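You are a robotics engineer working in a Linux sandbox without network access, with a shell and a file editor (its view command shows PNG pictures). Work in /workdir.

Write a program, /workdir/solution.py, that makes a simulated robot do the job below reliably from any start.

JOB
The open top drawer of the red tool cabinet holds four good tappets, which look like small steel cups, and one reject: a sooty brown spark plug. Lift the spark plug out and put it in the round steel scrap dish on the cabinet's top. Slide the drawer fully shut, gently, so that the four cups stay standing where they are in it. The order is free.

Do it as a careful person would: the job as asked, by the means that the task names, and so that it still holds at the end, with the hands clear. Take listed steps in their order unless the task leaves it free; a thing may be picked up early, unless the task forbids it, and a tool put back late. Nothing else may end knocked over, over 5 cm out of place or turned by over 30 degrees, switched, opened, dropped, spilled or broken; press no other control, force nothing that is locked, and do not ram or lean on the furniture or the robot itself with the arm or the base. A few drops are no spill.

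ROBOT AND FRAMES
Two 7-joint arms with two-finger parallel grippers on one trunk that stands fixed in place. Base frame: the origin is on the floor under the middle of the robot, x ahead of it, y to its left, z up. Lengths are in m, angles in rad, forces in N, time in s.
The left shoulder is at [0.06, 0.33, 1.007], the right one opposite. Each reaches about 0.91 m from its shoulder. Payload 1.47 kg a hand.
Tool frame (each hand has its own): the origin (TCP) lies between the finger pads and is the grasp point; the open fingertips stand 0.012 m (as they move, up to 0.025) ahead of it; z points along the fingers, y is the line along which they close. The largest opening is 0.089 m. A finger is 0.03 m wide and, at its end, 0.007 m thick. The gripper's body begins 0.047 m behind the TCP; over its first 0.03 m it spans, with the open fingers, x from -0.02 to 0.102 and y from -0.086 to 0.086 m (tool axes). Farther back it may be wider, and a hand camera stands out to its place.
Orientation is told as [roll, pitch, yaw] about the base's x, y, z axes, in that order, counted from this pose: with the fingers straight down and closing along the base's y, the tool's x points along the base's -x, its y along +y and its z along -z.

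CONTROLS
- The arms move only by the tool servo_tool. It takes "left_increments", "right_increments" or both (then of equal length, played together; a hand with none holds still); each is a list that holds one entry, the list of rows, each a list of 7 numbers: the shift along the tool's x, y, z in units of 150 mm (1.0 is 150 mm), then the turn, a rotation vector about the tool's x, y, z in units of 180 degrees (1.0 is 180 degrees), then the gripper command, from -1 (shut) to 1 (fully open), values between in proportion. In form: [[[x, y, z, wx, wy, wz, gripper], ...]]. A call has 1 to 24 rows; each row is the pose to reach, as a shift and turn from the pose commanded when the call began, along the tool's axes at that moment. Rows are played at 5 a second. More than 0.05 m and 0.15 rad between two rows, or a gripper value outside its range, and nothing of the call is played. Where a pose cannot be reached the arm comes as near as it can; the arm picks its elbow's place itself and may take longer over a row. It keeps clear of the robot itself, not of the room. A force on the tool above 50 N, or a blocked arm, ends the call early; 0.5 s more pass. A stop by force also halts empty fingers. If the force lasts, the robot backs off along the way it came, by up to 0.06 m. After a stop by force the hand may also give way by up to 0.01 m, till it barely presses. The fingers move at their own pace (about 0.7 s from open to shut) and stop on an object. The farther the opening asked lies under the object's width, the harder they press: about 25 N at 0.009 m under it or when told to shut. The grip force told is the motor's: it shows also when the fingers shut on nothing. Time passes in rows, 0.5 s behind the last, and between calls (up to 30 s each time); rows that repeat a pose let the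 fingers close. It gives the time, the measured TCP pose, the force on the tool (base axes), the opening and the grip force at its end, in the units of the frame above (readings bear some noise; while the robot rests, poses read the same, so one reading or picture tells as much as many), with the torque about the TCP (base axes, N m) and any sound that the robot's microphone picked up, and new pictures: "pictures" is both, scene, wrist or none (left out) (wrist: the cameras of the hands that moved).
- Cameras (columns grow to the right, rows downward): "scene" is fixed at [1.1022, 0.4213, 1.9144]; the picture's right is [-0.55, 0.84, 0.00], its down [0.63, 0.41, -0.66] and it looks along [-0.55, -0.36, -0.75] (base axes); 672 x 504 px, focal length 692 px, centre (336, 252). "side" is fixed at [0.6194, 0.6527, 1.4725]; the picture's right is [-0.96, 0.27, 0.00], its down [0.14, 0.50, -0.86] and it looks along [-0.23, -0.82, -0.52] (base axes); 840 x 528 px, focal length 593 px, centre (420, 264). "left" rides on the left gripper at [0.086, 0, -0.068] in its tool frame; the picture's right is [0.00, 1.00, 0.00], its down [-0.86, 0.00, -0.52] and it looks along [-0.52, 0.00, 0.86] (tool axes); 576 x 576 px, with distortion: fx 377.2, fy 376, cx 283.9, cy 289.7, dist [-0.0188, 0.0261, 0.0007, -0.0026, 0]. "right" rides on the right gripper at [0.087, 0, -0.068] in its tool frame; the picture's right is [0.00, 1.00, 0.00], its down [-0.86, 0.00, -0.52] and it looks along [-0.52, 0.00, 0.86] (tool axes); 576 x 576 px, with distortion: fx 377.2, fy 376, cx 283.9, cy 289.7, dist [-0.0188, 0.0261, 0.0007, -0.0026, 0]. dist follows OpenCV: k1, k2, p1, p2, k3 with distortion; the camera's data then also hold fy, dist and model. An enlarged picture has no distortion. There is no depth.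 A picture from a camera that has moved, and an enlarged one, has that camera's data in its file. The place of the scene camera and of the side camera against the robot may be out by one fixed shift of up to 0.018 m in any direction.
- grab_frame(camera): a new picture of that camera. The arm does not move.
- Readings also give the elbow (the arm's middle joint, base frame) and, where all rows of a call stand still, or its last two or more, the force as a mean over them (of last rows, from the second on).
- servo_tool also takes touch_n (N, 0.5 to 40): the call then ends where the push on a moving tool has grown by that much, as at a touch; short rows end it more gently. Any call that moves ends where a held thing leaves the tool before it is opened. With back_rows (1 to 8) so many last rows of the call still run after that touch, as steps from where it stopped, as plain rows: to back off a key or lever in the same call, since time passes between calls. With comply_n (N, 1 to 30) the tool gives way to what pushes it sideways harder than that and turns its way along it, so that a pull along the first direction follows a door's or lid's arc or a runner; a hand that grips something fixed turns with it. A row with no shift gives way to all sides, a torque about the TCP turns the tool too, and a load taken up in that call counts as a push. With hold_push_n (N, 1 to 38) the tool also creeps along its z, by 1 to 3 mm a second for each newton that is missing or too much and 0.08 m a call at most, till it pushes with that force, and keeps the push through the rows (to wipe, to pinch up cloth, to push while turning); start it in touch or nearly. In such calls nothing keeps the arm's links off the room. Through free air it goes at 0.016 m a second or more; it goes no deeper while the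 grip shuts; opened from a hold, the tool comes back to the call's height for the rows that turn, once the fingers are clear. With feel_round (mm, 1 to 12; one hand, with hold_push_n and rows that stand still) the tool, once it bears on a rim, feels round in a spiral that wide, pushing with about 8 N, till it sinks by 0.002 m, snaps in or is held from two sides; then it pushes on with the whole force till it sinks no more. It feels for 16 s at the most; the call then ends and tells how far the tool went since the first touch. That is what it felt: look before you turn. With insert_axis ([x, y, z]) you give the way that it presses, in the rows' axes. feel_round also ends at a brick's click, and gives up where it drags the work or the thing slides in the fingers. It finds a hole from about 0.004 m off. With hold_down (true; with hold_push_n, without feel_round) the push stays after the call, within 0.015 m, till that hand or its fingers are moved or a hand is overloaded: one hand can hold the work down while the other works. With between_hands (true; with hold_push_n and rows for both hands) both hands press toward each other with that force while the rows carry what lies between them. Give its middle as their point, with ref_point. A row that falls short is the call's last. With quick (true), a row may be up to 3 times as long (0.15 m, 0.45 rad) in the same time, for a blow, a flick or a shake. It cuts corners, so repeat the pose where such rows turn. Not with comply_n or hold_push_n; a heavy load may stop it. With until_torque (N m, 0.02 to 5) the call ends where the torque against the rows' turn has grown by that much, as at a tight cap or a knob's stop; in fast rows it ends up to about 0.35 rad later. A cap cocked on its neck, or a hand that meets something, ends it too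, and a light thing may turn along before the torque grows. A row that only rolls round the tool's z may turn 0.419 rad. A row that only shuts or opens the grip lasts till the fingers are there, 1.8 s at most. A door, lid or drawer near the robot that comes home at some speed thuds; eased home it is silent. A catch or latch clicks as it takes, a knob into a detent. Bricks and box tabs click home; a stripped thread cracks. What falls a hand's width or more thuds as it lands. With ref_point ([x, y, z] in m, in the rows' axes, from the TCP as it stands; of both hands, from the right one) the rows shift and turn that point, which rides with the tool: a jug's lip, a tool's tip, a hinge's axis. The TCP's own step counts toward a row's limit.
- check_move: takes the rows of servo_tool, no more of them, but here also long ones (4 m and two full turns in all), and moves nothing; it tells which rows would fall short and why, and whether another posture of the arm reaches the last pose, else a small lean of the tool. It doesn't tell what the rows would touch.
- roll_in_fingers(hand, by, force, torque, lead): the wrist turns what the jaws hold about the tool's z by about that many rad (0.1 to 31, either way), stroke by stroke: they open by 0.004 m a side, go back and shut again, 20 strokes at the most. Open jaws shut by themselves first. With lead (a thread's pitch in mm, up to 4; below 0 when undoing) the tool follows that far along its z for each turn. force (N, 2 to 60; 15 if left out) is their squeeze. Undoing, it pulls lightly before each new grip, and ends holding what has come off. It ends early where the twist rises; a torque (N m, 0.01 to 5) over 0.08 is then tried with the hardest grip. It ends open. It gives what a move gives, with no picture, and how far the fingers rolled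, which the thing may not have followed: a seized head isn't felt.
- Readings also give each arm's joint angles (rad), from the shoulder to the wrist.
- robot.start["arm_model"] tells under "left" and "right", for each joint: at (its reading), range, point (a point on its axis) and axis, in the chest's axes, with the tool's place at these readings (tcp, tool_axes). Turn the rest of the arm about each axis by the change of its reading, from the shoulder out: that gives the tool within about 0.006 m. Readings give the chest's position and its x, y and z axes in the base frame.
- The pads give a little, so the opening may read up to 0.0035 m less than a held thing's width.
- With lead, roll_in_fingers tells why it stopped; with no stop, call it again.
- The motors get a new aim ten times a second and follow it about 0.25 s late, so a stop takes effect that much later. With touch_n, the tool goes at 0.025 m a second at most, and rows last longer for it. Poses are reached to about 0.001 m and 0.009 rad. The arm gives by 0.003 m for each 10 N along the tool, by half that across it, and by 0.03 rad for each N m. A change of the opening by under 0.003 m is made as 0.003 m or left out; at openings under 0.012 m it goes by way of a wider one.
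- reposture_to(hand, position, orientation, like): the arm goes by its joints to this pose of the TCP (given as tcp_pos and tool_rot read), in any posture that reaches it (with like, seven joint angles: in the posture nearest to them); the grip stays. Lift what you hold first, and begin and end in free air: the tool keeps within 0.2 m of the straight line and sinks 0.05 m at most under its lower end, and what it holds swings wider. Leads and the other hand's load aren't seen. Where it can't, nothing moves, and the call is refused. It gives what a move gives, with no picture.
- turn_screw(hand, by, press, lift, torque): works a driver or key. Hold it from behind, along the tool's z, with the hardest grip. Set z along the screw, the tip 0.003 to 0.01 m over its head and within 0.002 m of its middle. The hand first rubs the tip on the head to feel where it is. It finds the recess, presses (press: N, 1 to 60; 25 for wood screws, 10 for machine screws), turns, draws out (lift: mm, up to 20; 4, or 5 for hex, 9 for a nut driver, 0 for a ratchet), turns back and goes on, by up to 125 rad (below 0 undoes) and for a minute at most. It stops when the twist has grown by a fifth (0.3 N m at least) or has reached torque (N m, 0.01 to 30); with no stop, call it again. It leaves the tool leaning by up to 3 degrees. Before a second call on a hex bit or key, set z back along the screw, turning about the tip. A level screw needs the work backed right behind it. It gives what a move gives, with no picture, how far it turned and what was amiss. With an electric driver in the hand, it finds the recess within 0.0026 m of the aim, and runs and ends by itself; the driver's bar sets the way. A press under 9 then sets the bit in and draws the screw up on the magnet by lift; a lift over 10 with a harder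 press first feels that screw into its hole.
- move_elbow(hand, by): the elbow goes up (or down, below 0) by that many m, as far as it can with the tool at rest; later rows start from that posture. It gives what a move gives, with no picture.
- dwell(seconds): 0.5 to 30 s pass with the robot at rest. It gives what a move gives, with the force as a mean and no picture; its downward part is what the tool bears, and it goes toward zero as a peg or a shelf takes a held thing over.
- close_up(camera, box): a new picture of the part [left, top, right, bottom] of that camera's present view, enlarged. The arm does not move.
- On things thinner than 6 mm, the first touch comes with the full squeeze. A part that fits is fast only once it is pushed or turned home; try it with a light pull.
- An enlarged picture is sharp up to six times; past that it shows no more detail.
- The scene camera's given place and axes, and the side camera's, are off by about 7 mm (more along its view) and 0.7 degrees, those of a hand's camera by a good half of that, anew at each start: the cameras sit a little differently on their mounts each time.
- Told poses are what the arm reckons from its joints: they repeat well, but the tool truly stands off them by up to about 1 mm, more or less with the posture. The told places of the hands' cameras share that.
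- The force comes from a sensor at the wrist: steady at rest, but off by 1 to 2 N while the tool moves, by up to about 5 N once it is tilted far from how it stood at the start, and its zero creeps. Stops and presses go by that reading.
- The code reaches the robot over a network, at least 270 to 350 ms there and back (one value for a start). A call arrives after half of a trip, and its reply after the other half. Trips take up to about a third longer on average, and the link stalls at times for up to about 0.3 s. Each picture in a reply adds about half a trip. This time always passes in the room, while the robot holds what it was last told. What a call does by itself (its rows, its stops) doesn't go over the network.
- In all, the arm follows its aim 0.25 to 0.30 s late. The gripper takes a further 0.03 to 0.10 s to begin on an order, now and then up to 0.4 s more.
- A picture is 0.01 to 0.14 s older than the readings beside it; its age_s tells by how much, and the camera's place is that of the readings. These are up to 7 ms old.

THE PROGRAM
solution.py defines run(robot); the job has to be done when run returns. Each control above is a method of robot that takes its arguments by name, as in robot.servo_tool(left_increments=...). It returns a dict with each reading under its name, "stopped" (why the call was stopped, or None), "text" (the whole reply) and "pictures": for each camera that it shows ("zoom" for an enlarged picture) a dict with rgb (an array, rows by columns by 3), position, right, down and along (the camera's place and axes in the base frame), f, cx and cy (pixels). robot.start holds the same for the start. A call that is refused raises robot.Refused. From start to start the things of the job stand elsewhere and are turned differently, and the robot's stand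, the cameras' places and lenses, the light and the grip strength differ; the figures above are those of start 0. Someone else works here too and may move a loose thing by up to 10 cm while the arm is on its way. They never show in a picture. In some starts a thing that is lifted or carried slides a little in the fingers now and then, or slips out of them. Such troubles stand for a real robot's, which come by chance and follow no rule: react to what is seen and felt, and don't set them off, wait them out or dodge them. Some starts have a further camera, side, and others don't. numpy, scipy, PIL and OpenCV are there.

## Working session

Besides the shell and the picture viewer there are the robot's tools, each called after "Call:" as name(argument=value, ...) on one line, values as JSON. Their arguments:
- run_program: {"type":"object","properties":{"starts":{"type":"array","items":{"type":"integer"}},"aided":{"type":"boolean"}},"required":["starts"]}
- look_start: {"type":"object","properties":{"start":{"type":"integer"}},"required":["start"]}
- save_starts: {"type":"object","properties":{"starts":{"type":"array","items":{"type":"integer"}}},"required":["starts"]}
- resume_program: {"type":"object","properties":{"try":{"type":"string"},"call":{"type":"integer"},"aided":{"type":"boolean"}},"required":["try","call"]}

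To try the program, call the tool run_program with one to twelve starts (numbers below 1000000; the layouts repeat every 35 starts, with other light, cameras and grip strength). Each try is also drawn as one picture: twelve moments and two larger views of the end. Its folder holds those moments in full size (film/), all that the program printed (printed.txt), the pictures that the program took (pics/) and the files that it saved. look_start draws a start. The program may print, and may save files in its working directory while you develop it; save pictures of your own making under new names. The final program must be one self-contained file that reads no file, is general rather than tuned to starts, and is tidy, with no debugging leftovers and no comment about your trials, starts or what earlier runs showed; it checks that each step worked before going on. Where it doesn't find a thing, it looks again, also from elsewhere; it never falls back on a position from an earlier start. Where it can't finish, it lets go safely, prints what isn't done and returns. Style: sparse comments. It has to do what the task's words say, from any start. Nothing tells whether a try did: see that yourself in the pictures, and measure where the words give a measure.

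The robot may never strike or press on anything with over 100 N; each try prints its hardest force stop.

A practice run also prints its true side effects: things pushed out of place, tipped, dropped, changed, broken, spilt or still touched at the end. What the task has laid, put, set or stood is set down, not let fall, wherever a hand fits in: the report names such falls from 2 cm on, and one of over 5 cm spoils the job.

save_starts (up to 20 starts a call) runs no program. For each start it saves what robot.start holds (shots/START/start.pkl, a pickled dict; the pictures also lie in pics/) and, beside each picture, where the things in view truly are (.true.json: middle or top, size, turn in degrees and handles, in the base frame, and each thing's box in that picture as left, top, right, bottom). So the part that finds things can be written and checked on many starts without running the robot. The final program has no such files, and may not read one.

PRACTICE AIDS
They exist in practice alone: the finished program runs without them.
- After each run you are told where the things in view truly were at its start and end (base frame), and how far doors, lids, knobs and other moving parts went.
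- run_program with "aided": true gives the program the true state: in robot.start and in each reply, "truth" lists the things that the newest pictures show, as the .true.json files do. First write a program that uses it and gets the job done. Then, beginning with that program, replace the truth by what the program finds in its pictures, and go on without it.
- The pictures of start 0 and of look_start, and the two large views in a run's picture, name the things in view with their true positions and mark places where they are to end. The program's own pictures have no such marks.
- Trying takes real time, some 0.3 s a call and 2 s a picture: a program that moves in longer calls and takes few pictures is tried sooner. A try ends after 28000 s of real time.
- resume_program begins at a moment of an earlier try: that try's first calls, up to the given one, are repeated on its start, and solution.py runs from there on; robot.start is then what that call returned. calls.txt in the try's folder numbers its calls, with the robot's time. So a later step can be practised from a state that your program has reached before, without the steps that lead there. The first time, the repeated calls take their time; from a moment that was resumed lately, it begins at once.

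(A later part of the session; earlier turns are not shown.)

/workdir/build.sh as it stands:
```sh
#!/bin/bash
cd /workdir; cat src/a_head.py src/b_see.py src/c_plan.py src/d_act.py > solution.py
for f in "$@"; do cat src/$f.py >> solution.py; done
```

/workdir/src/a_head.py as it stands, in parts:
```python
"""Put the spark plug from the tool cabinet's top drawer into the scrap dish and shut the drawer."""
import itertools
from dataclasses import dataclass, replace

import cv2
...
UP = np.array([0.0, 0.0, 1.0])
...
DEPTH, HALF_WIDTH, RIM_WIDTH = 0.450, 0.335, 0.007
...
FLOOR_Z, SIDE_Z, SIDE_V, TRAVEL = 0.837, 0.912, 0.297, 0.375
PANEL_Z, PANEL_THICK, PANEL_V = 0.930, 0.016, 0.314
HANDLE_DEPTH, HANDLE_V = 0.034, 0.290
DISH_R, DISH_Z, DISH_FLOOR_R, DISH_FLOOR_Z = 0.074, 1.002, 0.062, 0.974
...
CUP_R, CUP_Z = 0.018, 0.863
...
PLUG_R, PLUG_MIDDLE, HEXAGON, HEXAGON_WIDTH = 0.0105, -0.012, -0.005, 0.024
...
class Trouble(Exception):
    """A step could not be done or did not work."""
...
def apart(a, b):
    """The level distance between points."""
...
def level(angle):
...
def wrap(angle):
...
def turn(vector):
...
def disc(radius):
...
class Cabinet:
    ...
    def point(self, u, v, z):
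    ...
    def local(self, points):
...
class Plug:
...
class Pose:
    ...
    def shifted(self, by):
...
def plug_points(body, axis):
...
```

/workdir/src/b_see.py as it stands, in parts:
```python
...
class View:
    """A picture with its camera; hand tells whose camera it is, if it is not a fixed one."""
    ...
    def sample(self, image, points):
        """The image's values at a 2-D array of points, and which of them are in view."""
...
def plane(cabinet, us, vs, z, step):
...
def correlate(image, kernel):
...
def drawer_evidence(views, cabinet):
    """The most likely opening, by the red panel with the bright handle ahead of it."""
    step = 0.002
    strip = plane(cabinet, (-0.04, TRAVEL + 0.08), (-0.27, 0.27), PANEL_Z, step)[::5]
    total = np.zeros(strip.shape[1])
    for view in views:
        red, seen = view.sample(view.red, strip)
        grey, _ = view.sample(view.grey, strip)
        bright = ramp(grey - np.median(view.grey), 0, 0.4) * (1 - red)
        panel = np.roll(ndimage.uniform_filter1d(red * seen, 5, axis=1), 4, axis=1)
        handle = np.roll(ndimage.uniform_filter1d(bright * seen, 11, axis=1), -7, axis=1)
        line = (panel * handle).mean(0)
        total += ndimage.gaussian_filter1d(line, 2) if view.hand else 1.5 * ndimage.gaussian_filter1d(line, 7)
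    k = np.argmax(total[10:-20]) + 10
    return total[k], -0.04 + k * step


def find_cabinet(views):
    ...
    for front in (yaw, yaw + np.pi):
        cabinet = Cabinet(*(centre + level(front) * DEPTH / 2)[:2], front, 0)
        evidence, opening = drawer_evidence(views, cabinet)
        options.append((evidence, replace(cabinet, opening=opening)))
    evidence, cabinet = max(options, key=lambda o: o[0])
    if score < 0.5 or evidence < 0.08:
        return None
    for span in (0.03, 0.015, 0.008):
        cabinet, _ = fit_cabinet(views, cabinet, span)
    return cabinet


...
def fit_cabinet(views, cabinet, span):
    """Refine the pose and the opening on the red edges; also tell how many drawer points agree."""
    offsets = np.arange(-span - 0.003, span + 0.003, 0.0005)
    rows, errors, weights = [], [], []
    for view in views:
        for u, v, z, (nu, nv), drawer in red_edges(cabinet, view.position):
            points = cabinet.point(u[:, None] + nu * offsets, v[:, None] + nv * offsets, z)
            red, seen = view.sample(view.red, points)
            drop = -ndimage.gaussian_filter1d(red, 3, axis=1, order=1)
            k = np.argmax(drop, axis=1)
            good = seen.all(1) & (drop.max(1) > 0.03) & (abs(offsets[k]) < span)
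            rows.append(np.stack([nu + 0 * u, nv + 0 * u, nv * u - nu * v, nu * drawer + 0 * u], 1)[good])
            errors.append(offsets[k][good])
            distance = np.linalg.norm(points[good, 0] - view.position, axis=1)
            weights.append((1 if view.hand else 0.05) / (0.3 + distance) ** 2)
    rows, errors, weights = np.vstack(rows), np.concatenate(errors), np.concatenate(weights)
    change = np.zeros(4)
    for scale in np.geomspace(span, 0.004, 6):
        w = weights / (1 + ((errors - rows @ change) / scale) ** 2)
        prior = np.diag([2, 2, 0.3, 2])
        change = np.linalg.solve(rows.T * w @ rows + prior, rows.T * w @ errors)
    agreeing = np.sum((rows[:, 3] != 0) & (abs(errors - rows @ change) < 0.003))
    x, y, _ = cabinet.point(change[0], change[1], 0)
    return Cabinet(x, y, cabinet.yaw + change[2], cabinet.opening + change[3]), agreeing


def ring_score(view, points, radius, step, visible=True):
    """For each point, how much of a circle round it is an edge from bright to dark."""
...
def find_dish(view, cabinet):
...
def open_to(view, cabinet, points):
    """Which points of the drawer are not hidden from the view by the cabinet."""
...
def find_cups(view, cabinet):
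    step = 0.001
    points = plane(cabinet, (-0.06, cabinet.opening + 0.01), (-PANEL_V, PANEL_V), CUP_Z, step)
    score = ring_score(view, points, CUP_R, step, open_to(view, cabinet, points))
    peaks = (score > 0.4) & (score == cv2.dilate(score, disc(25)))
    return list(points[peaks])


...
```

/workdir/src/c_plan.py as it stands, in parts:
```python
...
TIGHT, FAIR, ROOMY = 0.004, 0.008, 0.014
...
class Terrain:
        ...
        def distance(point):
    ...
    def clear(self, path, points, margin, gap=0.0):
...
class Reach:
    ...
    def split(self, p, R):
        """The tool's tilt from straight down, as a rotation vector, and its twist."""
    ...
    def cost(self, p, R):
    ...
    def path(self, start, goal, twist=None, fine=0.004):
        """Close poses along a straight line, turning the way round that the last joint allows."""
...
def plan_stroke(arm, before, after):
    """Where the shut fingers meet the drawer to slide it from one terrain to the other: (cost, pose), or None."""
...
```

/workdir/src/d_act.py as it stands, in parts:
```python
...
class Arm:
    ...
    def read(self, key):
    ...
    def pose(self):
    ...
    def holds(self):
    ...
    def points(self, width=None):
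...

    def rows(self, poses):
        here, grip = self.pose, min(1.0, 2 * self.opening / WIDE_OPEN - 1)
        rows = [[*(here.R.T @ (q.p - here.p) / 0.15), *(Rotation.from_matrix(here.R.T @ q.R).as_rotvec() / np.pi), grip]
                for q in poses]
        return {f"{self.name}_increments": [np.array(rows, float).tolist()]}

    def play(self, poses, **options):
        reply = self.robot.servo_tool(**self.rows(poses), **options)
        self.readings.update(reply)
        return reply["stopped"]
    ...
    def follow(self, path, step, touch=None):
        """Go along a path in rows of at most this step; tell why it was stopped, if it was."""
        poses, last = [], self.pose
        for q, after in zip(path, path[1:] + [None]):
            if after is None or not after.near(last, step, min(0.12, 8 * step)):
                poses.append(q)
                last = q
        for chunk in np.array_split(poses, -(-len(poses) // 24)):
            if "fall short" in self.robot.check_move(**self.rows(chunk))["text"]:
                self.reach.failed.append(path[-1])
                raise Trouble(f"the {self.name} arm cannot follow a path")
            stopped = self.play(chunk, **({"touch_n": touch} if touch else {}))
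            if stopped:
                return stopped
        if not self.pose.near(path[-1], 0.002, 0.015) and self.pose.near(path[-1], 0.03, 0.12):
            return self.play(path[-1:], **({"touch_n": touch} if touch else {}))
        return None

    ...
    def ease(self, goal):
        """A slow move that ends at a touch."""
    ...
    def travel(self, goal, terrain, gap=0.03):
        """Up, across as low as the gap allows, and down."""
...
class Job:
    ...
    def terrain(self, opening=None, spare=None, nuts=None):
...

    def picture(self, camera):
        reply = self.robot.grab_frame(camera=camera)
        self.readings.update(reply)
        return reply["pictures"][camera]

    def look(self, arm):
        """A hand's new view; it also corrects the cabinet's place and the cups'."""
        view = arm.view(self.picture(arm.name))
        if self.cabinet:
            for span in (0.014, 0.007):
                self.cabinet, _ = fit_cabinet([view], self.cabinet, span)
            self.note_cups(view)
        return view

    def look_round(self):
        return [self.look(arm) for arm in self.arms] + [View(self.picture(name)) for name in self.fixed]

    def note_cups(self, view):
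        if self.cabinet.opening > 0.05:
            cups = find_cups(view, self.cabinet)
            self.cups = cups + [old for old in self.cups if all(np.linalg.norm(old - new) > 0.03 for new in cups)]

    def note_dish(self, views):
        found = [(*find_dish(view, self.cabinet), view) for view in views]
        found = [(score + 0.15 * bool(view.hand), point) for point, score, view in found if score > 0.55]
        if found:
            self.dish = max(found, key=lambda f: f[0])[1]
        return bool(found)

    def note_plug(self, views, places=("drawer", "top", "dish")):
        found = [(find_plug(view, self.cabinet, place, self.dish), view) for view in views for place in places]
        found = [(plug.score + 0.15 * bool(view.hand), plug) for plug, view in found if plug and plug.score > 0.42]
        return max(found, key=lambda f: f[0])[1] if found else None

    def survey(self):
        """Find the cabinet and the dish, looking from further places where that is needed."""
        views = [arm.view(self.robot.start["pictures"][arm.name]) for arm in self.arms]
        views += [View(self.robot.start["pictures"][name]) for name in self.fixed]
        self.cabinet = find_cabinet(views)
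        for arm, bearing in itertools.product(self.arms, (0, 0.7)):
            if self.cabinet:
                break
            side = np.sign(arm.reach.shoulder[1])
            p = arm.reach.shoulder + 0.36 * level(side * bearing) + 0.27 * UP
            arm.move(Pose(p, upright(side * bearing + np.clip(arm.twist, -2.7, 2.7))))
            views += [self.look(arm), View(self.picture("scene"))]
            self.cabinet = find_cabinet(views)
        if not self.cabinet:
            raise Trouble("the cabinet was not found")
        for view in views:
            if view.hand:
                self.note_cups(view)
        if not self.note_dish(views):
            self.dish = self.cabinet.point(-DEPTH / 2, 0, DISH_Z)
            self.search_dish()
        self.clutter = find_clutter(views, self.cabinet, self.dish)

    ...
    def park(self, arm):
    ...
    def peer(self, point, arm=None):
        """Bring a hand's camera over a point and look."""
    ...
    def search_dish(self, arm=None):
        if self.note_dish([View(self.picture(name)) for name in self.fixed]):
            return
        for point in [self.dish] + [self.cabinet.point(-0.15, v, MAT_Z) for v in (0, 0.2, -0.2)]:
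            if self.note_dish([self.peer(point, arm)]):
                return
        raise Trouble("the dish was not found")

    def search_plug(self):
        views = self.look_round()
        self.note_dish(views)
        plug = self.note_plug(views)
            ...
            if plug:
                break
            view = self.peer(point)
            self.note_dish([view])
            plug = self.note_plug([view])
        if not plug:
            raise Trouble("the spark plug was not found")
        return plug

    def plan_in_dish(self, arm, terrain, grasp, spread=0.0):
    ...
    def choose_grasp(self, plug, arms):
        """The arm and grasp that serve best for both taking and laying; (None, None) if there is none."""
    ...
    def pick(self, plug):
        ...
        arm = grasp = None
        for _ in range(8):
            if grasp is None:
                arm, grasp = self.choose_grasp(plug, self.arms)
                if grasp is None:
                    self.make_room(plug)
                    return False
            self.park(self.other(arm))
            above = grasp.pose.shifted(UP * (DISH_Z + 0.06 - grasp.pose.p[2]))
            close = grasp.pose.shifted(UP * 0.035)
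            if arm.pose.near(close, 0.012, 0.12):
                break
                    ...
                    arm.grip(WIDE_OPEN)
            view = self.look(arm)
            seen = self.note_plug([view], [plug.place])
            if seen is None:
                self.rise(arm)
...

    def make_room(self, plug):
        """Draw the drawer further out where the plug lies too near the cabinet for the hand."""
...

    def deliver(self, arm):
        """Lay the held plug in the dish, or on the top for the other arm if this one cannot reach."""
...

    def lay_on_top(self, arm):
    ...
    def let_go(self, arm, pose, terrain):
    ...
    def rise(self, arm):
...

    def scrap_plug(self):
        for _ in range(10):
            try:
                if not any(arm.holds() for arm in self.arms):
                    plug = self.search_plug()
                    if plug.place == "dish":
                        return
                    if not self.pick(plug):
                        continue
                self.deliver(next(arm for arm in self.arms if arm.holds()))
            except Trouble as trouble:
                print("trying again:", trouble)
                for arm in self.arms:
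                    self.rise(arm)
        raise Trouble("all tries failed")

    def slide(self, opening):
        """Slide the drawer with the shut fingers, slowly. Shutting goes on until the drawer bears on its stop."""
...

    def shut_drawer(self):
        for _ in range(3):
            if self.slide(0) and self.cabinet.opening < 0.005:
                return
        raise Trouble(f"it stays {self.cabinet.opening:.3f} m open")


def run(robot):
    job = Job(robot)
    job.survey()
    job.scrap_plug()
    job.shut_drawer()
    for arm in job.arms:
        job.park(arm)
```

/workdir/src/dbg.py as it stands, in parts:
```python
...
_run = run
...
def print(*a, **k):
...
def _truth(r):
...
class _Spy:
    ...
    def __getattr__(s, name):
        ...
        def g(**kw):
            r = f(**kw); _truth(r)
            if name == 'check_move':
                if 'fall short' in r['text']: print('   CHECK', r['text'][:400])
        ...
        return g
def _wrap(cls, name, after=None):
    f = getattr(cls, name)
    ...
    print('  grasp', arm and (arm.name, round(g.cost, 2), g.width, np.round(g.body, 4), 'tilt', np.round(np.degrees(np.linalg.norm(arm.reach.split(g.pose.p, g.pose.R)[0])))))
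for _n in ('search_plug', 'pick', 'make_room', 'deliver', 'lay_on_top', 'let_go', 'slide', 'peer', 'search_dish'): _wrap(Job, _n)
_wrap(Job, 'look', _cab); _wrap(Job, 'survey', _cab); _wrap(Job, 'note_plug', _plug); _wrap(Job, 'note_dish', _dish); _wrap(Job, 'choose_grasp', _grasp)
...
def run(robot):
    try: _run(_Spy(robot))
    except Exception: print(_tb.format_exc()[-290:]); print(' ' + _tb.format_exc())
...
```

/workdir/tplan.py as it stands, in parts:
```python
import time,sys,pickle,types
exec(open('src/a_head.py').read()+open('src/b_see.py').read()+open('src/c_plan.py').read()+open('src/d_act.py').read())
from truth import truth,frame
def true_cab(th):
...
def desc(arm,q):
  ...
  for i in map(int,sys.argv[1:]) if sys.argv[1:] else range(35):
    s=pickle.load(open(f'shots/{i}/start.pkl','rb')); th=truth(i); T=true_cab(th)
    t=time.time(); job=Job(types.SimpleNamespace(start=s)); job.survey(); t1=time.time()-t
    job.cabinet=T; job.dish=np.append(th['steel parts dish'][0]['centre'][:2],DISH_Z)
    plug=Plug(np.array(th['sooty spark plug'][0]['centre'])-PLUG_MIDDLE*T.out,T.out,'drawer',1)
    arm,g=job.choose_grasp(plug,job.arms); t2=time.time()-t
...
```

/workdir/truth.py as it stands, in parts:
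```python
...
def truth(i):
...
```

View /workdir/my/m9.png

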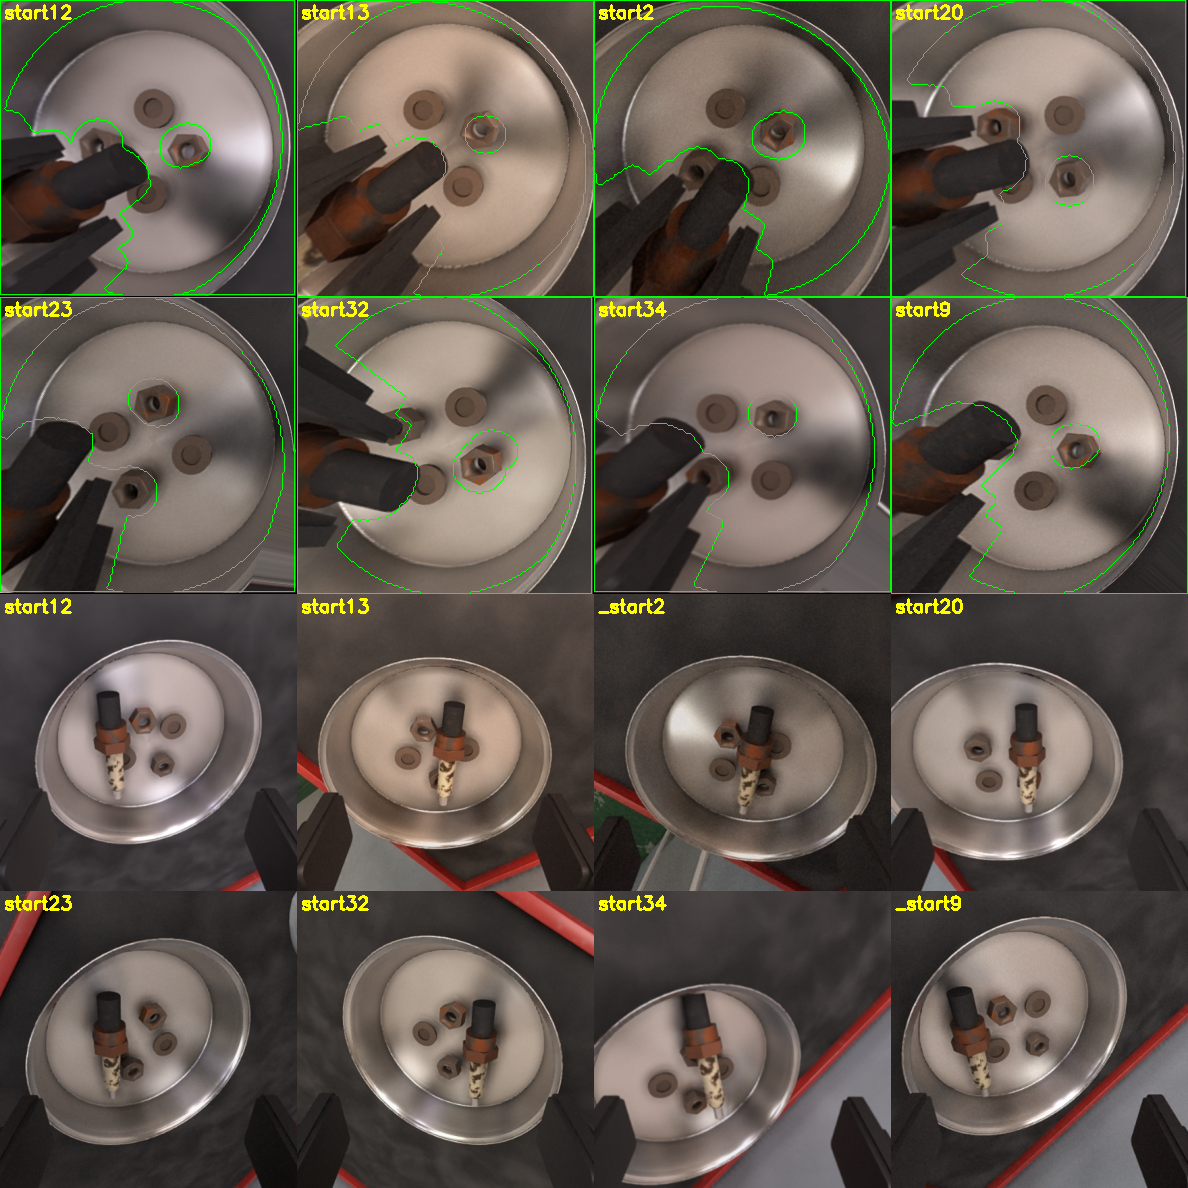

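```bash
cd /workdir && python - <<'E'
s=open('src/d_act.py').read()
s=s.replace('''    def rows(self, poses):''','''    def send(self, control, poses, **options):''')
s=s.replace('''        return {f"{self.name}_increments": [np.array(rows, float).tolist()]}

    def play(self, poses, **options):
        reply = self.robot.servo_tool(**self.rows(poses), **options)
''','''        try:
            return control(**{f"{self.name}_increments": [np.array(rows, float).tolist()]}, **options)
        except self.robot.Refused as refusal:
            raise Trouble(f"a move was refused: {refusal}") from refusal

    def play(self, poses, touch=None):
        reply = self.send(self.robot.servo_tool, poses, **({"touch_n": touch} if touch else {}))
''')
s=s.replace('self.robot.check_move(**self.rows(chunk))["text"]','self.send(self.robot.check_move, chunk)["text"]')
s=s.replace('self.play(chunk, **({"touch_n": touch} if touch else {}))','self.play(chunk, touch)').replace('self.play(path[-1:], **({"touch_n": touch} if touch else {}))','self.play(path[-1:], touch)')
old=s[s.index("    def picture(self"):s.index("    def note_plug")]
new='''    def picture(self, camera):
        return self.robot.grab_frame(camera=camera)["pictures"][camera]

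    def fixed_views(self):
        return [View(self.picture(name)) for name in self.fixed]

    def look(self, *arms):
        """New views from these hands; they also correct the places of the cabinet and the cups."""
        views = [arm.view(self.picture(arm.name)) for arm in arms]
        if self.cabinet:
            for span in (0.014, 0.007):
                self.cabinet = fit_cabinet(views, self.cabinet, span)
            self.note_cups(views)
        return views

    def note_cups(self, views):
        middle = self.cabinet.point(self.cabinet.opening / 2, 0, FLOOR_Z)
        for view in sorted(views, key=lambda v: -np.linalg.norm(v.position - middle)):
            cups = find_cups(view, self.cabinet)
            self.cups = cups + [old for old in self.cups if all(apart(old, new) > 2 * CUP_R for new in cups)]

    def note_dish(self, views):
        found = [(*find_dish(view, self.cabinet), view) for view in views]
        found = [(score + 0.15 * bool(view.hand), point) for point, score, view in found
                 if score > (0.42 if apart(point, self.dish) < 0.025 else 0.55)]
        if found:
            self.dish = max(found, key=lambda f: f[0])[1]
        return bool(found)

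'''
s=s.replace(old,new)
s=s.replace('views += [self.look(arm), View(self.picture("scene"))]','views += self.look(arm) + self.fixed_views()')
s=s.replace('''        for view in views:
            if view.hand:
                self.note_cups(view)
        if not self.note_dish(views):
            self.dish = self.cabinet.point(-DEPTH / 2, 0, DISH_Z)
            self.search_dish()
''','''        self.note_cups([view for view in views if view.hand])
        self.dish = self.cabinet.point(-DEPTH / 2, 0, DISH_Z)
        if not self.note_dish(views):
            self.search_dish()
''')
s=s.replace("self.note_dish([View(self.picture(name)) for name in self.fixed])","self.note_dish(self.fixed_views())")
s=s.replace("self.note_dish([self.peer(point, arm)])","self.note_dish(self.peer(point, arm))")
s=s.replace("views = self.look_round()","views = self.look(*self.arms) + self.fixed_views()")
s=s.replace('''            view = self.peer(point)
            self.note_dish([view])
            plug = self.note_plug([view])
''','''            views = self.peer(point)
            self.note_dish(views)
            plug = self.note_plug(views)
''')
s=s.replace('''            view = self.look(arm)
            seen = self.note_plug([view], [plug.place])
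''','''            seen = self.note_plug(self.look(arm), [plug.place])
''')
s=s.replace('''            view = self.look(arm)
            if not self.note_dish([view]):''','''            view, = self.look(arm)
            if not self.note_dish([view]):''')
old=s[s.index("    def shut_drawer"):]
new='''    def shut_drawer(self):
        for _ in range(4):
            try:
                if self.slide(0) and self.cabinet.opening < 0.006:
                    return
            except Trouble as trouble:
                self.recover(trouble)
        raise Trouble(f"it stays about {self.cabinet.opening:.3f} m open")

    def recover(self, trouble):
        print("trying again:", trouble)
        for arm in self.arms:
            with suppress(Trouble):
                self.rise(arm)

    def withdraw(self):
        """Lay down what is still held, on the top or where it came from, and take the hands away."""
        for arm in self.arms:
            with suppress(Trouble):
                if arm.holds():
                    self.lay_on_top(arm)
            with suppress(Trouble):
                if arm.holds():
                    self.let_go(arm, arm.grasp.pose, self.terrain())
            try:
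                self.rise(arm)
                self.park(arm)
            except Trouble as trouble:
                print(f"not done: taking the {arm.name} hand away ({trouble})")


def run(robot):
    job = Job(robot)
    steps = [("finding the cabinet and the dish", job.survey),
             ("putting the spark plug in the dish", job.scrap_plug),
             ("shutting the drawer", job.shut_drawer)]
    try:
        while steps:
            steps[0][1]()
            steps.pop(0)
    except Trouble as trouble:
        print(f"not done: {'; '.join(name for name, _ in steps)} ({trouble})")
    if job.cabinet:
        job.withdraw()
'''
s=s.replace(old,new)
s=s.replace('''                print("trying again:", trouble)
                for arm in self.arms:
                    self.rise(arm)
        raise''','''                self.recover(trouble)
        raise''')
open('src/d_act.py','w').write(s)

s=open('src/a_head.py').read()
s=s.replace("import itertools\n","import itertools\nfrom contextlib import suppress\n")
open('src/a_head.py','w').write(s)

s=open('src/b_see.py').read()
s=s.replace("cabinet, _ = fit_cabinet(views, cabinet, span)","cabinet = fit_cabinet(views, cabinet, span)")
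s=s.replace("; also tell how many drawer points agree","").replace("    agreeing = np.sum((rows[:, 3] != 0) & (abs(errors - rows @ change) < 0.003))\n","").replace("cabinet.opening + change[3]), agreeing","cabinet.opening + change[3])")
s=s.replace('''    score = ring_score(view, points, CUP_R, step, open_to(view, cabinet, points))
    peaks = (score > 0.4) & (score == cv2.dilate(score, disc(25)))
''','''    score = ring_score(view, points, CUP_R, step, open_to(view, cabinet, points))
    peaks = (score > 0.4) & (score == cv2.dilate(score, disc(1.9 * CUP_R / step)))
''')
open('src/b_see.py','w').write(s)
E
cat > tcup.py <<'E'
from tplan import *
import glob,json
def load(f):
    j=json.load(open(f[:-4]+'.json')); j['rgb']=cv2.imread(f)[...,::-1].copy(); return j
tp=[];fp=[]
for d in sorted(glob.glob('runs/00[78]_*')):
    i=int(d.split('start')[1]); T=true_cab(truth(i%35))
    fs=[f for f in sorted(glob.glob(d+'/pics/*.png')) if f.endswith(('left.png','right.png'))][:-1]
    for f in fs[:2]+fs[4:]:
        v=View(load(f),'x'); v.free[340:]=0 if 0 else v.free[340:]
        step=.001
        pts=plane(T,(-.06,T.opening+.01),(-PANEL_V,PANEL_V),CUP_Z,step)
        vis=open_to(v,T,pts)
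        sc=ring_score(v,pts,CUP_R,step,vis)
        g,seen=v.sample(v.grey,pts)
        if (seen&vis).sum()<100: continue
        inner=correlate(g-np.median(g[seen&vis]),disc(18)/disc(18).sum())
        for c in np.argwhere((sc>.35)&(sc==cv2.dilate(sc,disc(34)))):
            u,w=T.local(pts[tuple(c)]); ok=min(np.hypot(u-.099,w-np.array([.2,0,-.08,-.16])))<.02
            (tp if ok else fp).append((round(float(sc[tuple(c)]),2),round(float(inner[tuple(c)]),2)))
tp=np.array(tp);print(len(tp),np.percentile(tp,[0,2,10,50],axis=0).T);print(len(fp),sorted(fp)[::-1][:40])
E
python tcup.py
```

```text
368 [[0.35   0.38   0.45   0.69  ]
 [0.09   0.2234 0.534  0.93  ]]
95 [(0.48, 0.83), (0.48, -0.05), (0.46, 0.03), (0.44, 0.58), (0.44, 0.15), (0.44, -0.0), (0.44, -0.14), (0.43, 0.57), (0.43, 0.05), (0.42, 0.57), (0.42, 0.03), (0.42, -0.01), (0.42, -0.02), (0.42, -0.15), (0.41, 0.4), (0.41, 0.18), (0.41, -0.02), (0.41, -0.02), (0.41, -0.07), (0.4, 0.71), (0.4, 0.12), (0.4, -0.05), (0.4, -0.18), (0.4, -0.19), (0.39, 0.89), (0.39, 0.81), (0.39, 0.79), (0.39, 0.78), (0.39, 0.78), (0.39, 0.78), (0.39, 0.59), (0.39, 0.04), (0.39, -0.0), (0.39, -0.07), (0.38, 1.02), (0.38, 0.8), (0.38, 0.79), (0.38, 0.56), (0.38, 0.21), (0.38, 0.01)]
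```

```bash
cd /workdir && sed -i 's/peaks = (score > 0.4) \&/peaks = (score > 0.5) \&/' src/b_see.py && cat > tstress.py <<'E'
from tplan import *
rng=np.random.default_rng(int(sys.argv[1])); N=int(sys.argv[2]); rot=float(sys.argv[3])
jobs={}
stat={}
for n in range(N):
    i=int(rng.integers(35))
    th=truth(i); T=true_cab(th)
    if i not in jobs:
        s=pickle.load(open(f'shots/{i}/start.pkl','rb')); jobs[i]=Job(types.SimpleNamespace(start=s))
    job=jobs[i]; job.cabinet=T; job.dish=np.append(th['steel parts dish'][0]['centre'][:2],DISH_Z)
    job.cups=list(T.point(.099,np.array([.2,0,-.08,-.16]),CUP_Z)); job.clutter=plane(T,(-.28,-.08),(-.27,-.05),1,.004).reshape(-1,3)
    while 1:
        ax=level(T.yaw+rng.uniform(-rot,rot)); mid=np.array(th['sooty spark plug'][0]['centre'])+rng.uniform(.03,.1)*level(rng.uniform(0,7))
        plug=Plug(mid-PLUG_MIDDLE*ax,ax,'drawer',1)
        if min(plug.distance(c) for c in job.cups)>.031 and T.local(plug_points(plug.body,ax))[0].max()<.198: break
    u,v=T.local(mid); res=''
    for k in range(3):
        arm,g=job.choose_grasp(plug,job.arms)
        if g: break
        moved=[]
        job.slide=lambda o: moved.append(o)
        try: job.make_room(plug)
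        except Trouble as e: res+=' FAIL '+str(e); break
        o=moved[0]; d=(o-job.cabinet.opening)*T.out
        if not any(plan_stroke(a,job.terrain(),job.terrain(o)) for a in job.arms): res+=' NOSTROKE'; g=None; break
        res+=' pull %.2f'%o; job.cabinet=replace(T,opening=o); job.cups=[c+d for c in job.cups]; plug=replace(plug,body=plug.body+d)
    kind='none'
    if g:
        r=job.plan_in_dish(arm,job.terrain(),g)
        kind=('pull+' if res else '')+('direct' if r else 'relay')
        res+=' %s G %.1f %s w %.3f body %s R %s'%(arm.name[0],g.cost,desc(arm,g.pose),g.width,np.round(g.body,3),r and round(r[0],1))
    stat[kind]=stat.get(kind,0)+1
    if kind!='direct' or g.cost>5: print(i,'u %.3f v %.3f rot %3.0f cup %.3f'%(u,v,np.degrees(wrap(np.arctan2(ax[1],ax[0])-T.yaw)),min(plug.distance(c) for c in job.cups)),kind,res)
print(stat)
E
(python tstress.py 1 60 0.3 > my/s1.txt 2>&1 & python tstress.py 2 60 3.14 > my/s2.txt 2>&1; wait); cat my/s1.txt my/s2.txt
```

```text
17 u 0.001 v 0.083 rot  -6 cup 0.097 pull+direct  pull 0.33 r G 1.2 tilt  4 tw  1.52 sl 0.024 w 0.044 body [0.005 0.    0.017] R 4.2
8 u 0.027 v 0.106 rot   2 cup 0.098 pull+direct  pull 0.30 r G 0.0 tilt  0 tw  1.67 sl 0.080 w 0.044 body [0.005 0.    0.015] R 6.4
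14 u 0.005 v 0.098 rot   1 cup 0.112 pull+direct  pull 0.32 r G 0.0 tilt  0 tw  1.66 sl 0.072 w 0.044 body [0.005 0.    0.015] R 5.6
10 u 0.017 v 0.075 rot -10 cup 0.080 pull+direct  pull 0.31 r G 0.0 tilt  0 tw  1.37 sl 0.294 w 0.044 body [0.005 0.    0.015] R 4.2
9 u -0.015 v 0.104 rot -13 cup 0.120 pull+direct  pull 0.34 r G 2.5 tilt  8 tw  1.40 sl 0.014 w 0.044 body [0.005 0.    0.019] R 6.6
21 u 0.040 v 0.128 rot  -1 cup 0.075 pull+direct  pull 0.29 r G 0.0 tilt  0 tw  1.62 sl 0.102 w 0.044 body [0.005 0.    0.015] R 6.0
26 u 0.014 v 0.082 rot   3 cup 0.096 pull+direct  pull 0.32 r G 0.0 tilt  0 tw  1.62 sl 0.058 w 0.044 body [0.005 0.    0.015] R 5.2
29 u -0.006 v 0.114 rot   0 cup 0.107 pull+direct  pull 0.34 r G 0.0 tilt  0 tw  1.65 sl 0.087 w 0.044 body [0.005 0.    0.015] R 4.2
1 u -0.020 v 0.099 rot  11 cup 0.121 pull+direct  pull 0.35 r G 0.0 tilt  0 tw  1.75 sl 0.075 w 0.044 body [0.005 0.    0.015] R 4.4
5 u -0.019 v 0.053 rot -14 cup 0.090 pull+direct  pull 0.35 r G 0.1 tilt  0 tw  1.39 sl 0.026 w 0.044 body [0.005 0.    0.015] R 4.4
29 u 0.025 v 0.063 rot  -1 cup 0.070 pull+direct  pull 0.30 r G 0.0 tilt  0 tw  1.62 sl 0.037 w 0.044 body [0.005 0.    0.015] R 4.2
30 u -0.017 v 0.071 rot   5 cup 0.106 pull+direct  pull 0.35 l G 0.1 tilt  0 tw  2.73 sl 0.188 w 0.044 body [0.005 0.    0.015] R 6.3
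34 u -0.016 v 0.089 rot -10 cup 0.111 pull+direct  pull 0.35 r G 0.0 tilt  0 tw  1.47 sl 0.062 w 0.044 body [0.005 0.    0.015] R 6.9
12 u 0.017 v 0.041 rot  -3 cup 0.056 pull+direct  pull 0.31 r G 0.5 tilt  0 tw  1.59 sl 0.015 w 0.044 body [0.005 0.    0.015] R 6.2
31 u -0.032 v 0.072 rot   6 cup 0.118 pull+direct  pull 0.36 r G 0.0 tilt  0 tw  1.74 sl 0.047 w 0.044 body [0.005 0.    0.015] R 4.2
16 u 0.022 v 0.071 rot   6 cup 0.083 pull+direct  pull 0.31 r G 0.0 tilt  0 tw  1.65 sl 0.291 w 0.044 body [0.005 0.    0.015] R 4.2
30 u 0.028 v 0.016 rot -10 cup 0.032 pull+direct  pull 0.30 l G 0.0 tilt  0 tw  2.38 sl 0.159 w 0.044 body [0.005 0.    0.015] R 6.2
0 u 0.007 v 0.122 rot   5 cup 0.091 pull+direct  pull 0.32 r G 0.0 tilt  0 tw  1.72 sl 0.096 w 0.044 body [0.005 0.    0.015] R 4.4
17 u 0.015 v 0.180 rot  -2 cup 0.048 pull+direct  pull 0.32 r G 0.0 tilt  0 tw  1.60 sl 0.102 w 0.044 body [0.005 0.    0.015] R 4.2
6 u 0.030 v 0.139 rot -15 cup 0.077 pull+direct  pull 0.26 l G 0.0 tilt  0 tw  2.47 sl 0.379 w 0.044 body [0.005 0.    0.015] R 4.2
9 u -0.025 v 0.096 rot  16 cup 0.125 pull+direct  pull 0.36 r G 3.1 tilt 24 tw -1.21 sl 0.021 w 0.044 body [-0.014  0.     0.017] R 6.5
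24 u -0.016 v 0.158 rot   3 cup 0.084 pull+direct  pull 0.35 r G 0.0 tilt  0 tw  1.71 sl 0.131 w 0.044 body [0.005 0.    0.015] R 4.2
19 u -0.007 v 0.099 rot -13 cup 0.112 pull+direct  pull 0.34 r G 0.0 tilt  0 tw  1.42 sl 0.071 w 0.044 body [0.005 0.    0.015] R 5.8
25 u 0.022 v 0.114 rot  12 cup 0.086 pull+direct  pull 0.31 r G 0.0 tilt  0 tw  1.77 sl 0.089 w 0.044 body [0.005 0.    0.015] R 5.2
3 u 0.016 v 0.189 rot  -4 cup 0.045 pull+direct  pull 0.31 r G 0.0 tilt  0 tw  1.58 sl 0.110 w 0.044 body [0.005 0.    0.015] R 4.9
13 u 0.029 v 0.147 rot   9 cup 0.055 pull+direct  pull 0.30 r G 0.0 tilt  0 tw  1.72 sl 0.123 w 0.044 body [0.005 0.    0.015] R 4.2
22 u 0.018 v 0.049 rot  -4 cup 0.061 pull+direct  pull 0.31 r G 0.2 tilt  0 tw  1.49 sl 0.024 w 0.044 body [0.005 0.    0.015] R 6.0
17 u 0.028 v 0.067 rot  -2 cup 0.072 pull+direct  pull 0.30 r G 1.7 tilt  4 tw  1.60 sl 0.010 w 0.044 body [0.005 0.    0.017] R 4.2
13 u -0.013 v 0.090 rot  12 cup 0.122 pull+direct  pull 0.34 r G 0.0 tilt  0 tw  1.77 sl 0.067 w 0.044 body [0.005 0.    0.015] R 4.2
9 u 0.004 v 0.109 rot   4 cup 0.103 pull+direct  pull 0.33 r G 2.3 tilt  8 tw  1.71 sl 0.021 w 0.044 body [0.005 0.    0.019] R 6.6
13 u 0.089 v 0.147 rot  -2 cup 0.053 direct  r G 6.4 tilt  9 tw  1.57 sl 0.081 w 0.034 body [0.005 0.    0.02 ] R 4.3
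4 u -0.004 v 0.064 rot  10 cup 0.095 pull+direct  pull 0.33 r G 0.0 tilt  0 tw  1.74 sl 0.040 w 0.044 body [0.005 0.    0.015] R 4.8
12 u 0.042 v 0.061 rot   2 cup 0.065 pull+direct  pull 0.29 r G 0.0 tilt  0 tw  1.68 sl 0.035 w 0.044 body [0.005 0.    0.015] R 6.3
{'direct': 28, 'pull+direct': 32}
29 u 0.046 v 0.013 rot -73 cup 0.047 direct  l G 9.6 tilt 24 tw  1.88 sl 0.119 w 0.044 body [0.014 0.    0.017] R 5.1
9 u 0.028 v 0.138 rot -160 cup 0.058 pull+direct  pull 0.30 r G 1.1 tilt  4 tw  2.00 sl 0.026 w 0.044 body [-0.005  0.     0.017] R 7.1
10 u -0.002 v 0.102 rot -126 cup 0.101 pull+direct  pull 0.33 r G 0.0 tilt  0 tw -0.62 sl 0.315 w 0.044 body [0.005 0.    0.015] R 4.2
11 u -0.034 v 0.105 rot   4 cup 0.130 pull+direct  pull 0.36 r G 0.0 tilt  0 tw  1.71 sl 0.079 w 0.044 body [0.005 0.    0.015] R 4.2
12 u 0.056 v 0.062 rot  70 cup 0.061 direct  r G 5.4 tilt 24 tw -0.43 sl 0.118 w 0.044 body [-0.014  0.     0.017] R 4.7
33 u -0.012 v 0.065 rot 138 cup 0.089 pull+direct  pull 0.34 r G 0.0 tilt  0 tw  0.93 sl 0.044 w 0.044 body [-0.005  0.     0.015] R 4.7
7 u 0.127 v 0.159 rot  34 cup 0.049 direct  r G 7.7 tilt  0 tw -1.28 sl 0.134 w 0.044 body [0.004 0.    0.015] R 4.2
17 u 0.040 v 0.068 rot -102 cup 0.073 direct  r G 14.1 tilt 13 tw  2.65 sl 0.036 w 0.034 body [-0.027  0.     0.025] R 4.3
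31 u 0.014 v 0.055 rot  73 cup 0.097 pull+direct  pull 0.32 r G 0.0 tilt  0 tw -0.23 sl 0.036 w 0.044 body [-0.005  0.     0.015] R 4.2
11 u 0.037 v 0.195 rot -41 cup 0.045 direct  r G 5.6 tilt 24 tw  1.06 sl 0.093 w 0.044 body [0.01  0.    0.017] R 4.4
29 u 0.046 v 0.140 rot -118 cup 0.042 direct  r G 6.4 tilt 24 tw  2.42 sl 0.173 w 0.044 body [0.    0.    0.021] R 4.6
5 u 0.032 v 0.158 rot -18 cup 0.061 pull+direct  pull 0.30 r G 0.0 tilt  0 tw  1.34 sl 0.128 w 0.044 body [0.005 0.    0.015] R 4.4
3 u -0.035 v 0.124 rot   1 cup 0.119 pull+direct  pull 0.36 r G 0.0 tilt  0 tw  1.66 sl 0.047 w 0.044 body [0.005 0.    0.015] R 4.9
20 u 0.061 v 0.177 rot -98 cup 0.034 direct  r G 6.9 tilt 12 tw  0.02 sl 0.130 w 0.034 body [0.   0.   0.02] R 4.2
3 u -0.037 v 0.101 rot -73 cup 0.138 pull+direct  pull 0.36 r G 0.9 tilt  8 tw  0.36 sl 0.047 w 0.044 body [-0.     0.     0.017] R 4.5
1 u 0.025 v 0.062 rot -175 cup 0.073 pull+direct  pull 0.31 r G 0.0 tilt  0 tw  1.67 sl 0.037 w 0.044 body [-0.005  0.     0.015] R 4.3
28 u 0.036 v 0.052 rot -19 cup 0.045 pull+direct  pull 0.29 r G 0.2 tilt  0 tw  1.30 sl 0.024 w 0.044 body [0.005 0.    0.015] R 4.2
25 u 0.013 v 0.051 rot -48 cup 0.062 pull+direct  pull 0.32 r G 0.9 tilt  8 tw -2.42 sl 0.045 w 0.044 body [0.    0.    0.017] R 4.5
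27 u 0.026 v 0.061 rot  41 cup 0.094 pull+direct  pull 0.30 r G 0.0 tilt  0 tw  2.35 sl 0.040 w 0.044 body [0.005 0.    0.015] R 4.2
19 u 0.006 v 0.043 rot -16 cup 0.062 pull+direct  pull 0.32 r G 0.5 tilt  0 tw  1.36 sl 0.015 w 0.044 body [0.005 0.    0.015] R 5.8
32 u 0.026 v 0.107 rot 106 cup 0.092 pull+direct  pull 0.30 l G 0.0 tilt  0 tw  0.04 sl 0.044 w 0.044 body [0.005 0.    0.015] R 7.3
2 u 0.022 v 0.051 rot -41 cup 0.052 pull+direct  pull 0.31 r G 0.0 tilt  0 tw -2.31 sl 0.268 w 0.044 body [-0.005  0.     0.015] R 4.2
21 u -0.010 v 0.096 rot 117 cup 0.108 pull+direct  pull 0.34 r G 0.0 tilt  0 tw -2.59 sl 0.075 w 0.044 body [0.005 0.    0.015] R 6.1
16 u 0.093 v 0.036 rot 171 cup 0.035 direct  r G 7.2 tilt  4 tw  1.51 sl 0.258 w 0.034 body [0.019 0.    0.015] R 4.3
19 u 0.038 v 0.076 rot -142 cup 0.097 pull+direct  pull 0.29 r G 0.0 tilt  0 tw  2.32 sl 0.045 w 0.044 body [-0.005  0.     0.015] R 5.9
6 u 0.024 v 0.082 rot 115 cup 0.073 pull+direct  pull 0.26 l G 3.3 tilt  4 tw  1.45 sl 0.363 w 0.034 body [-0.014  0.     0.017] R 4.2
16 u 0.013 v 0.111 rot 160 cup 0.107 pull+direct  pull 0.32 r G 0.0 tilt  0 tw  1.23 sl 0.331 w 0.044 body [-0.005  0.     0.015] R 4.2
12 u -0.001 v 0.144 rot  32 cup 0.074 pull+direct  pull 0.33 r G 0.0 tilt  0 tw -0.94 sl 0.120 w 0.044 body [-0.005  0.     0.015] R 6.3
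31 u -0.026 v 0.148 rot  25 cup 0.094 pull+direct  pull 0.36 r G 0.0 tilt  0 tw  2.08 sl 0.124 w 0.044 body [0.005 0.    0.015] R 4.2
25 u 0.028 v 0.141 rot -28 cup 0.085 pull+direct  pull 0.30 r G 0.0 tilt  0 tw  1.08 sl 0.112 w 0.044 body [0.005 0.    0.015] R 5.3
2 u -0.007 v 0.098 rot -125 cup 0.107 pull+direct  pull 0.34 r G 0.0 tilt  0 tw -0.60 sl 0.311 w 0.044 body [0.005 0.    0.015] R 4.2
33 u -0.030 v 0.130 rot  -2 cup 0.114 pull+direct  pull 0.36 r G 0.0 tilt  0 tw  1.60 sl 0.103 w 0.044 body [0.005 0.    0.015] R 4.6
30 u -0.004 v 0.024 rot 118 cup 0.084 pull+direct  pull 0.33 l G 0.0 tilt  0 tw -1.63 sl 0.158 w 0.044 body [0.005 0.    0.015] R 6.0
23 u 0.142 v 0.059 rot  82 cup 0.041 direct  l G 8.6 tilt 12 tw  0.73 sl 0.120 w 0.034 body [-0.01  0.    0.02] R 5.7
27 u 0.047 v 0.054 rot  77 cup 0.063 direct  r G 10.6 tilt  9 tw  2.64 sl 0.071 w 0.044 body [-0.017  0.     0.022] R 4.2
16 u -0.020 v 0.134 rot -115 cup 0.106 pull+direct  pull 0.35 r G 0.0 tilt  0 tw -0.43 sl 0.345 w 0.044 body [0.005 0.    0.015] R 4.2
9 u 0.028 v 0.063 rot  84 cup 0.079 pull+direct  pull 0.30 r G 1.8 tilt 24 tw -0.04 sl 0.042 w 0.044 body [-0.014  0.     0.015] R 6.9
20 u 0.049 v 0.045 rot -119 cup 0.065 direct  r G 6.2 tilt 20 tw  2.38 sl 0.066 w 0.044 body [0.   0.   0.02] R 4.5
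5 u 0.092 v 0.164 rot -164 cup 0.032 direct  r G 7.0 tilt  8 tw  2.02 sl 0.137 w 0.044 body [0.019 0.    0.014] R 4.4
5 u 0.153 v 0.110 rot  57 cup 0.082 direct  r G 6.2 tilt 20 tw -0.98 sl 0.038 w 0.044 body [0.   0.   0.02] R 4.7
{'direct': 33, 'pull+direct': 27}
```

```bash
cd /workdir && python - <<'E'
s=open('src/d_act.py').read()
s=s.replace('''    def search_plug(self):
''','''    def search_plug(self):
        """Look from where the hands are, then from over the dish, the drawer and the top."""
''').replace('''        if not plug:
            raise Trouble("the spark plug was not found")
''','')
s=s.replace('''                arm, grasp = self.choose_grasp(plug, self.arms)
                if grasp is None:
                    self.make_room(plug)
                    return False
''','''                arm, grasp = self.choose_grasp(plug, self.arms)
                depth = self.cabinet.local(plug.middle)[0]
                cramped = plug.place == "drawer" and depth < 0.08 and (grasp is None or grasp.cost > 5)
                if cramped and self.draw_out(0.11 - depth):
                    return False
                if grasp is None:
                    raise Trouble("no grasp fits the spark plug")
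''')
old=s[s.index("    def make_room"):s.index("    def deliver")]
new='''    def draw_out(self, by):
        """Open the drawer further, as far as its runners and the robot's own place allow."""
        wanted = min(TRAVEL - 0.015, self.cabinet.opening + by)
        for arm in self.arms:
            u, v = self.cabinet.local(arm.reach.shoulder)
            if abs(v) < PANEL_V + 0.08:
                wanted = min(wanted, u - HANDLE_DEPTH - 0.09)
        if wanted < self.cabinet.opening + 0.02:
            return False
        self.slide(wanted)
        return True

'''
s=s.replace(old,new)
s=s.replace('''                    plug = self.search_plug()
                    if plug.place == "dish":
                        return
                    if not self.pick(plug):
                        continue
''','''                    plug = self.search_plug()
                    if plug is None and not self.draw_out(TRAVEL):
                        break
                    if plug and plug.place == "dish":
                        return
                    if not (plug and self.pick(plug)):
                        continue
''').replace('raise Trouble("all tries failed")','raise Trouble("the spark plug was not found" if plug is None else "all tries failed")')
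s=s.replace('''    def scrap_plug(self):
        for''','''    def scrap_plug(self):
        plug = None
        for''')
open('src/d_act.py','w').write(s)
s=open('src/dbg.py').read().replace("'make_room'","'draw_out'")
s=s.replace("    try: _run(_Spy(robot))","    try: _run(_stage(_Spy(robot)))").replace("def _wrap(","def _stage(r): return r\ndef _wrap(")
s=s.replace("r = f(**kw); _truth(r)","r = f(**kw); _truth(r)\n            if name == 'servo_tool': s.last = r")
open('src/dbg.py','w').write(s)
E
cat > src/stage.py <<'E'


def _fresh(spy, job):
    for a in job.arms: job.rise(a); job.park(a)
    st = dict(spy.start); st.update(spy.last)
    st['pictures'] = {n: spy.grab_frame(camera=n)['pictures'][n] for n in spy.start['pictures']}
    spy.start = st
    print('> STAGED')
    return spy

def _stage(spy):
    rng = np.random.default_rng(int(spy.start['pictures']['scene']['rgb'].sum()))
    kind = _KINDS[rng.integers(len(_KINDS))]
    print('kind', kind)
    if kind in ('in', 'out'):
        job = Job(spy); job.survey(); o = 0.22 - rng.uniform(.04, .1) if kind == 'in' else 0.36
        print('opening', o); job.slide(o)
        return _fresh(spy, job)
    if kind == 'move':
        job = Job(spy); job.survey(); plug = job.search_plug()
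        while not job.pick(plug): plug = job.search_plug()
        arm = next(a for a in job.arms if a.holds()); g = arm.grasp; ter = job.terrain()
        for _ in range(999):
            mid = plug.middle + rng.uniform(.04, .1) * level(rng.uniform(0, 7)); Q = turn(UP * rng.uniform(-1.6, 1.6))
            q = Pose(mid + Q @ (g.pose.p - plug.middle) + .003 * UP, Q @ g.pose.R)
            if np.isfinite(arm.reach.cost(q.p, q.R)) and abs(arm.reach.split(q.p, q.R)[1]) < 2.7 and ter.clear([q], np.vstack([arm.points(.034), arm.points()]), TIGHT): break
        print('moved to', np.round(job.cabinet.local(mid), 3), np.round(np.degrees(Rotation.from_matrix(Q).as_rotvec()[2])))
        arm.travel(q.shifted(.15 * UP), ter); arm.ease(q.shifted(.036 * UP)); job.let_go(arm, q, ter)
        return _fresh(spy, job)
    if kind.startswith('drop'):
        play = Arm.play; state = {'done': False}
        z, frac = rng.uniform(.9, 1.0), rng.uniform(.1, .6)
        def dropping(self, poses, touch=None):
            if not state['done'] and self.holds():
                k = None
                if kind == 'drop_low' and poses[-1].p[2] > z: k = next(k for k, q in enumerate(poses) if q.p[2] > z)
                if kind == 'drop_way' and apart(poses[-1].p, self.pose.p) > .05: k = int(frac * len(poses))
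                if k is not None:
                    state['done'] = True; play(self, poses[:k + 1], touch); print('dropped at', self.pose.p)
                    self.opening = .026; play(self, [self.pose] * 3); self.opening = 0; play(self, [self.pose] * 4)
                    return 'staged drop'
            return play(self, poses, touch)
        Arm.play = dropping
    if kind == 'belief':
        deliver, pick = Job.deliver, Job.pick; state = set()
        def d(self, arm):
            if 'd' not in state:
                state.add('d'); self.dish = self.dish + .1 * level(rng.uniform(0, 7)); print('dish belief', self.dish)
            return deliver(self, arm)
        def p(self, plug):
            if 'p' not in state:
                state.add('p'); plug = replace(plug, body=plug.body + rng.uniform(.04, .09) * level(self.cabinet.yaw + rng.uniform(-.6, .6))); print('plug belief', plug.middle)
            return pick(self, plug)
        Job.deliver, Job.pick = d, p
    return spy
E
echo "_KINDS = ['in', 'out']" > src/kinds.py; ./build.sh dbg stage kinds; python -c "import solution"
```

```text
(no output)
```

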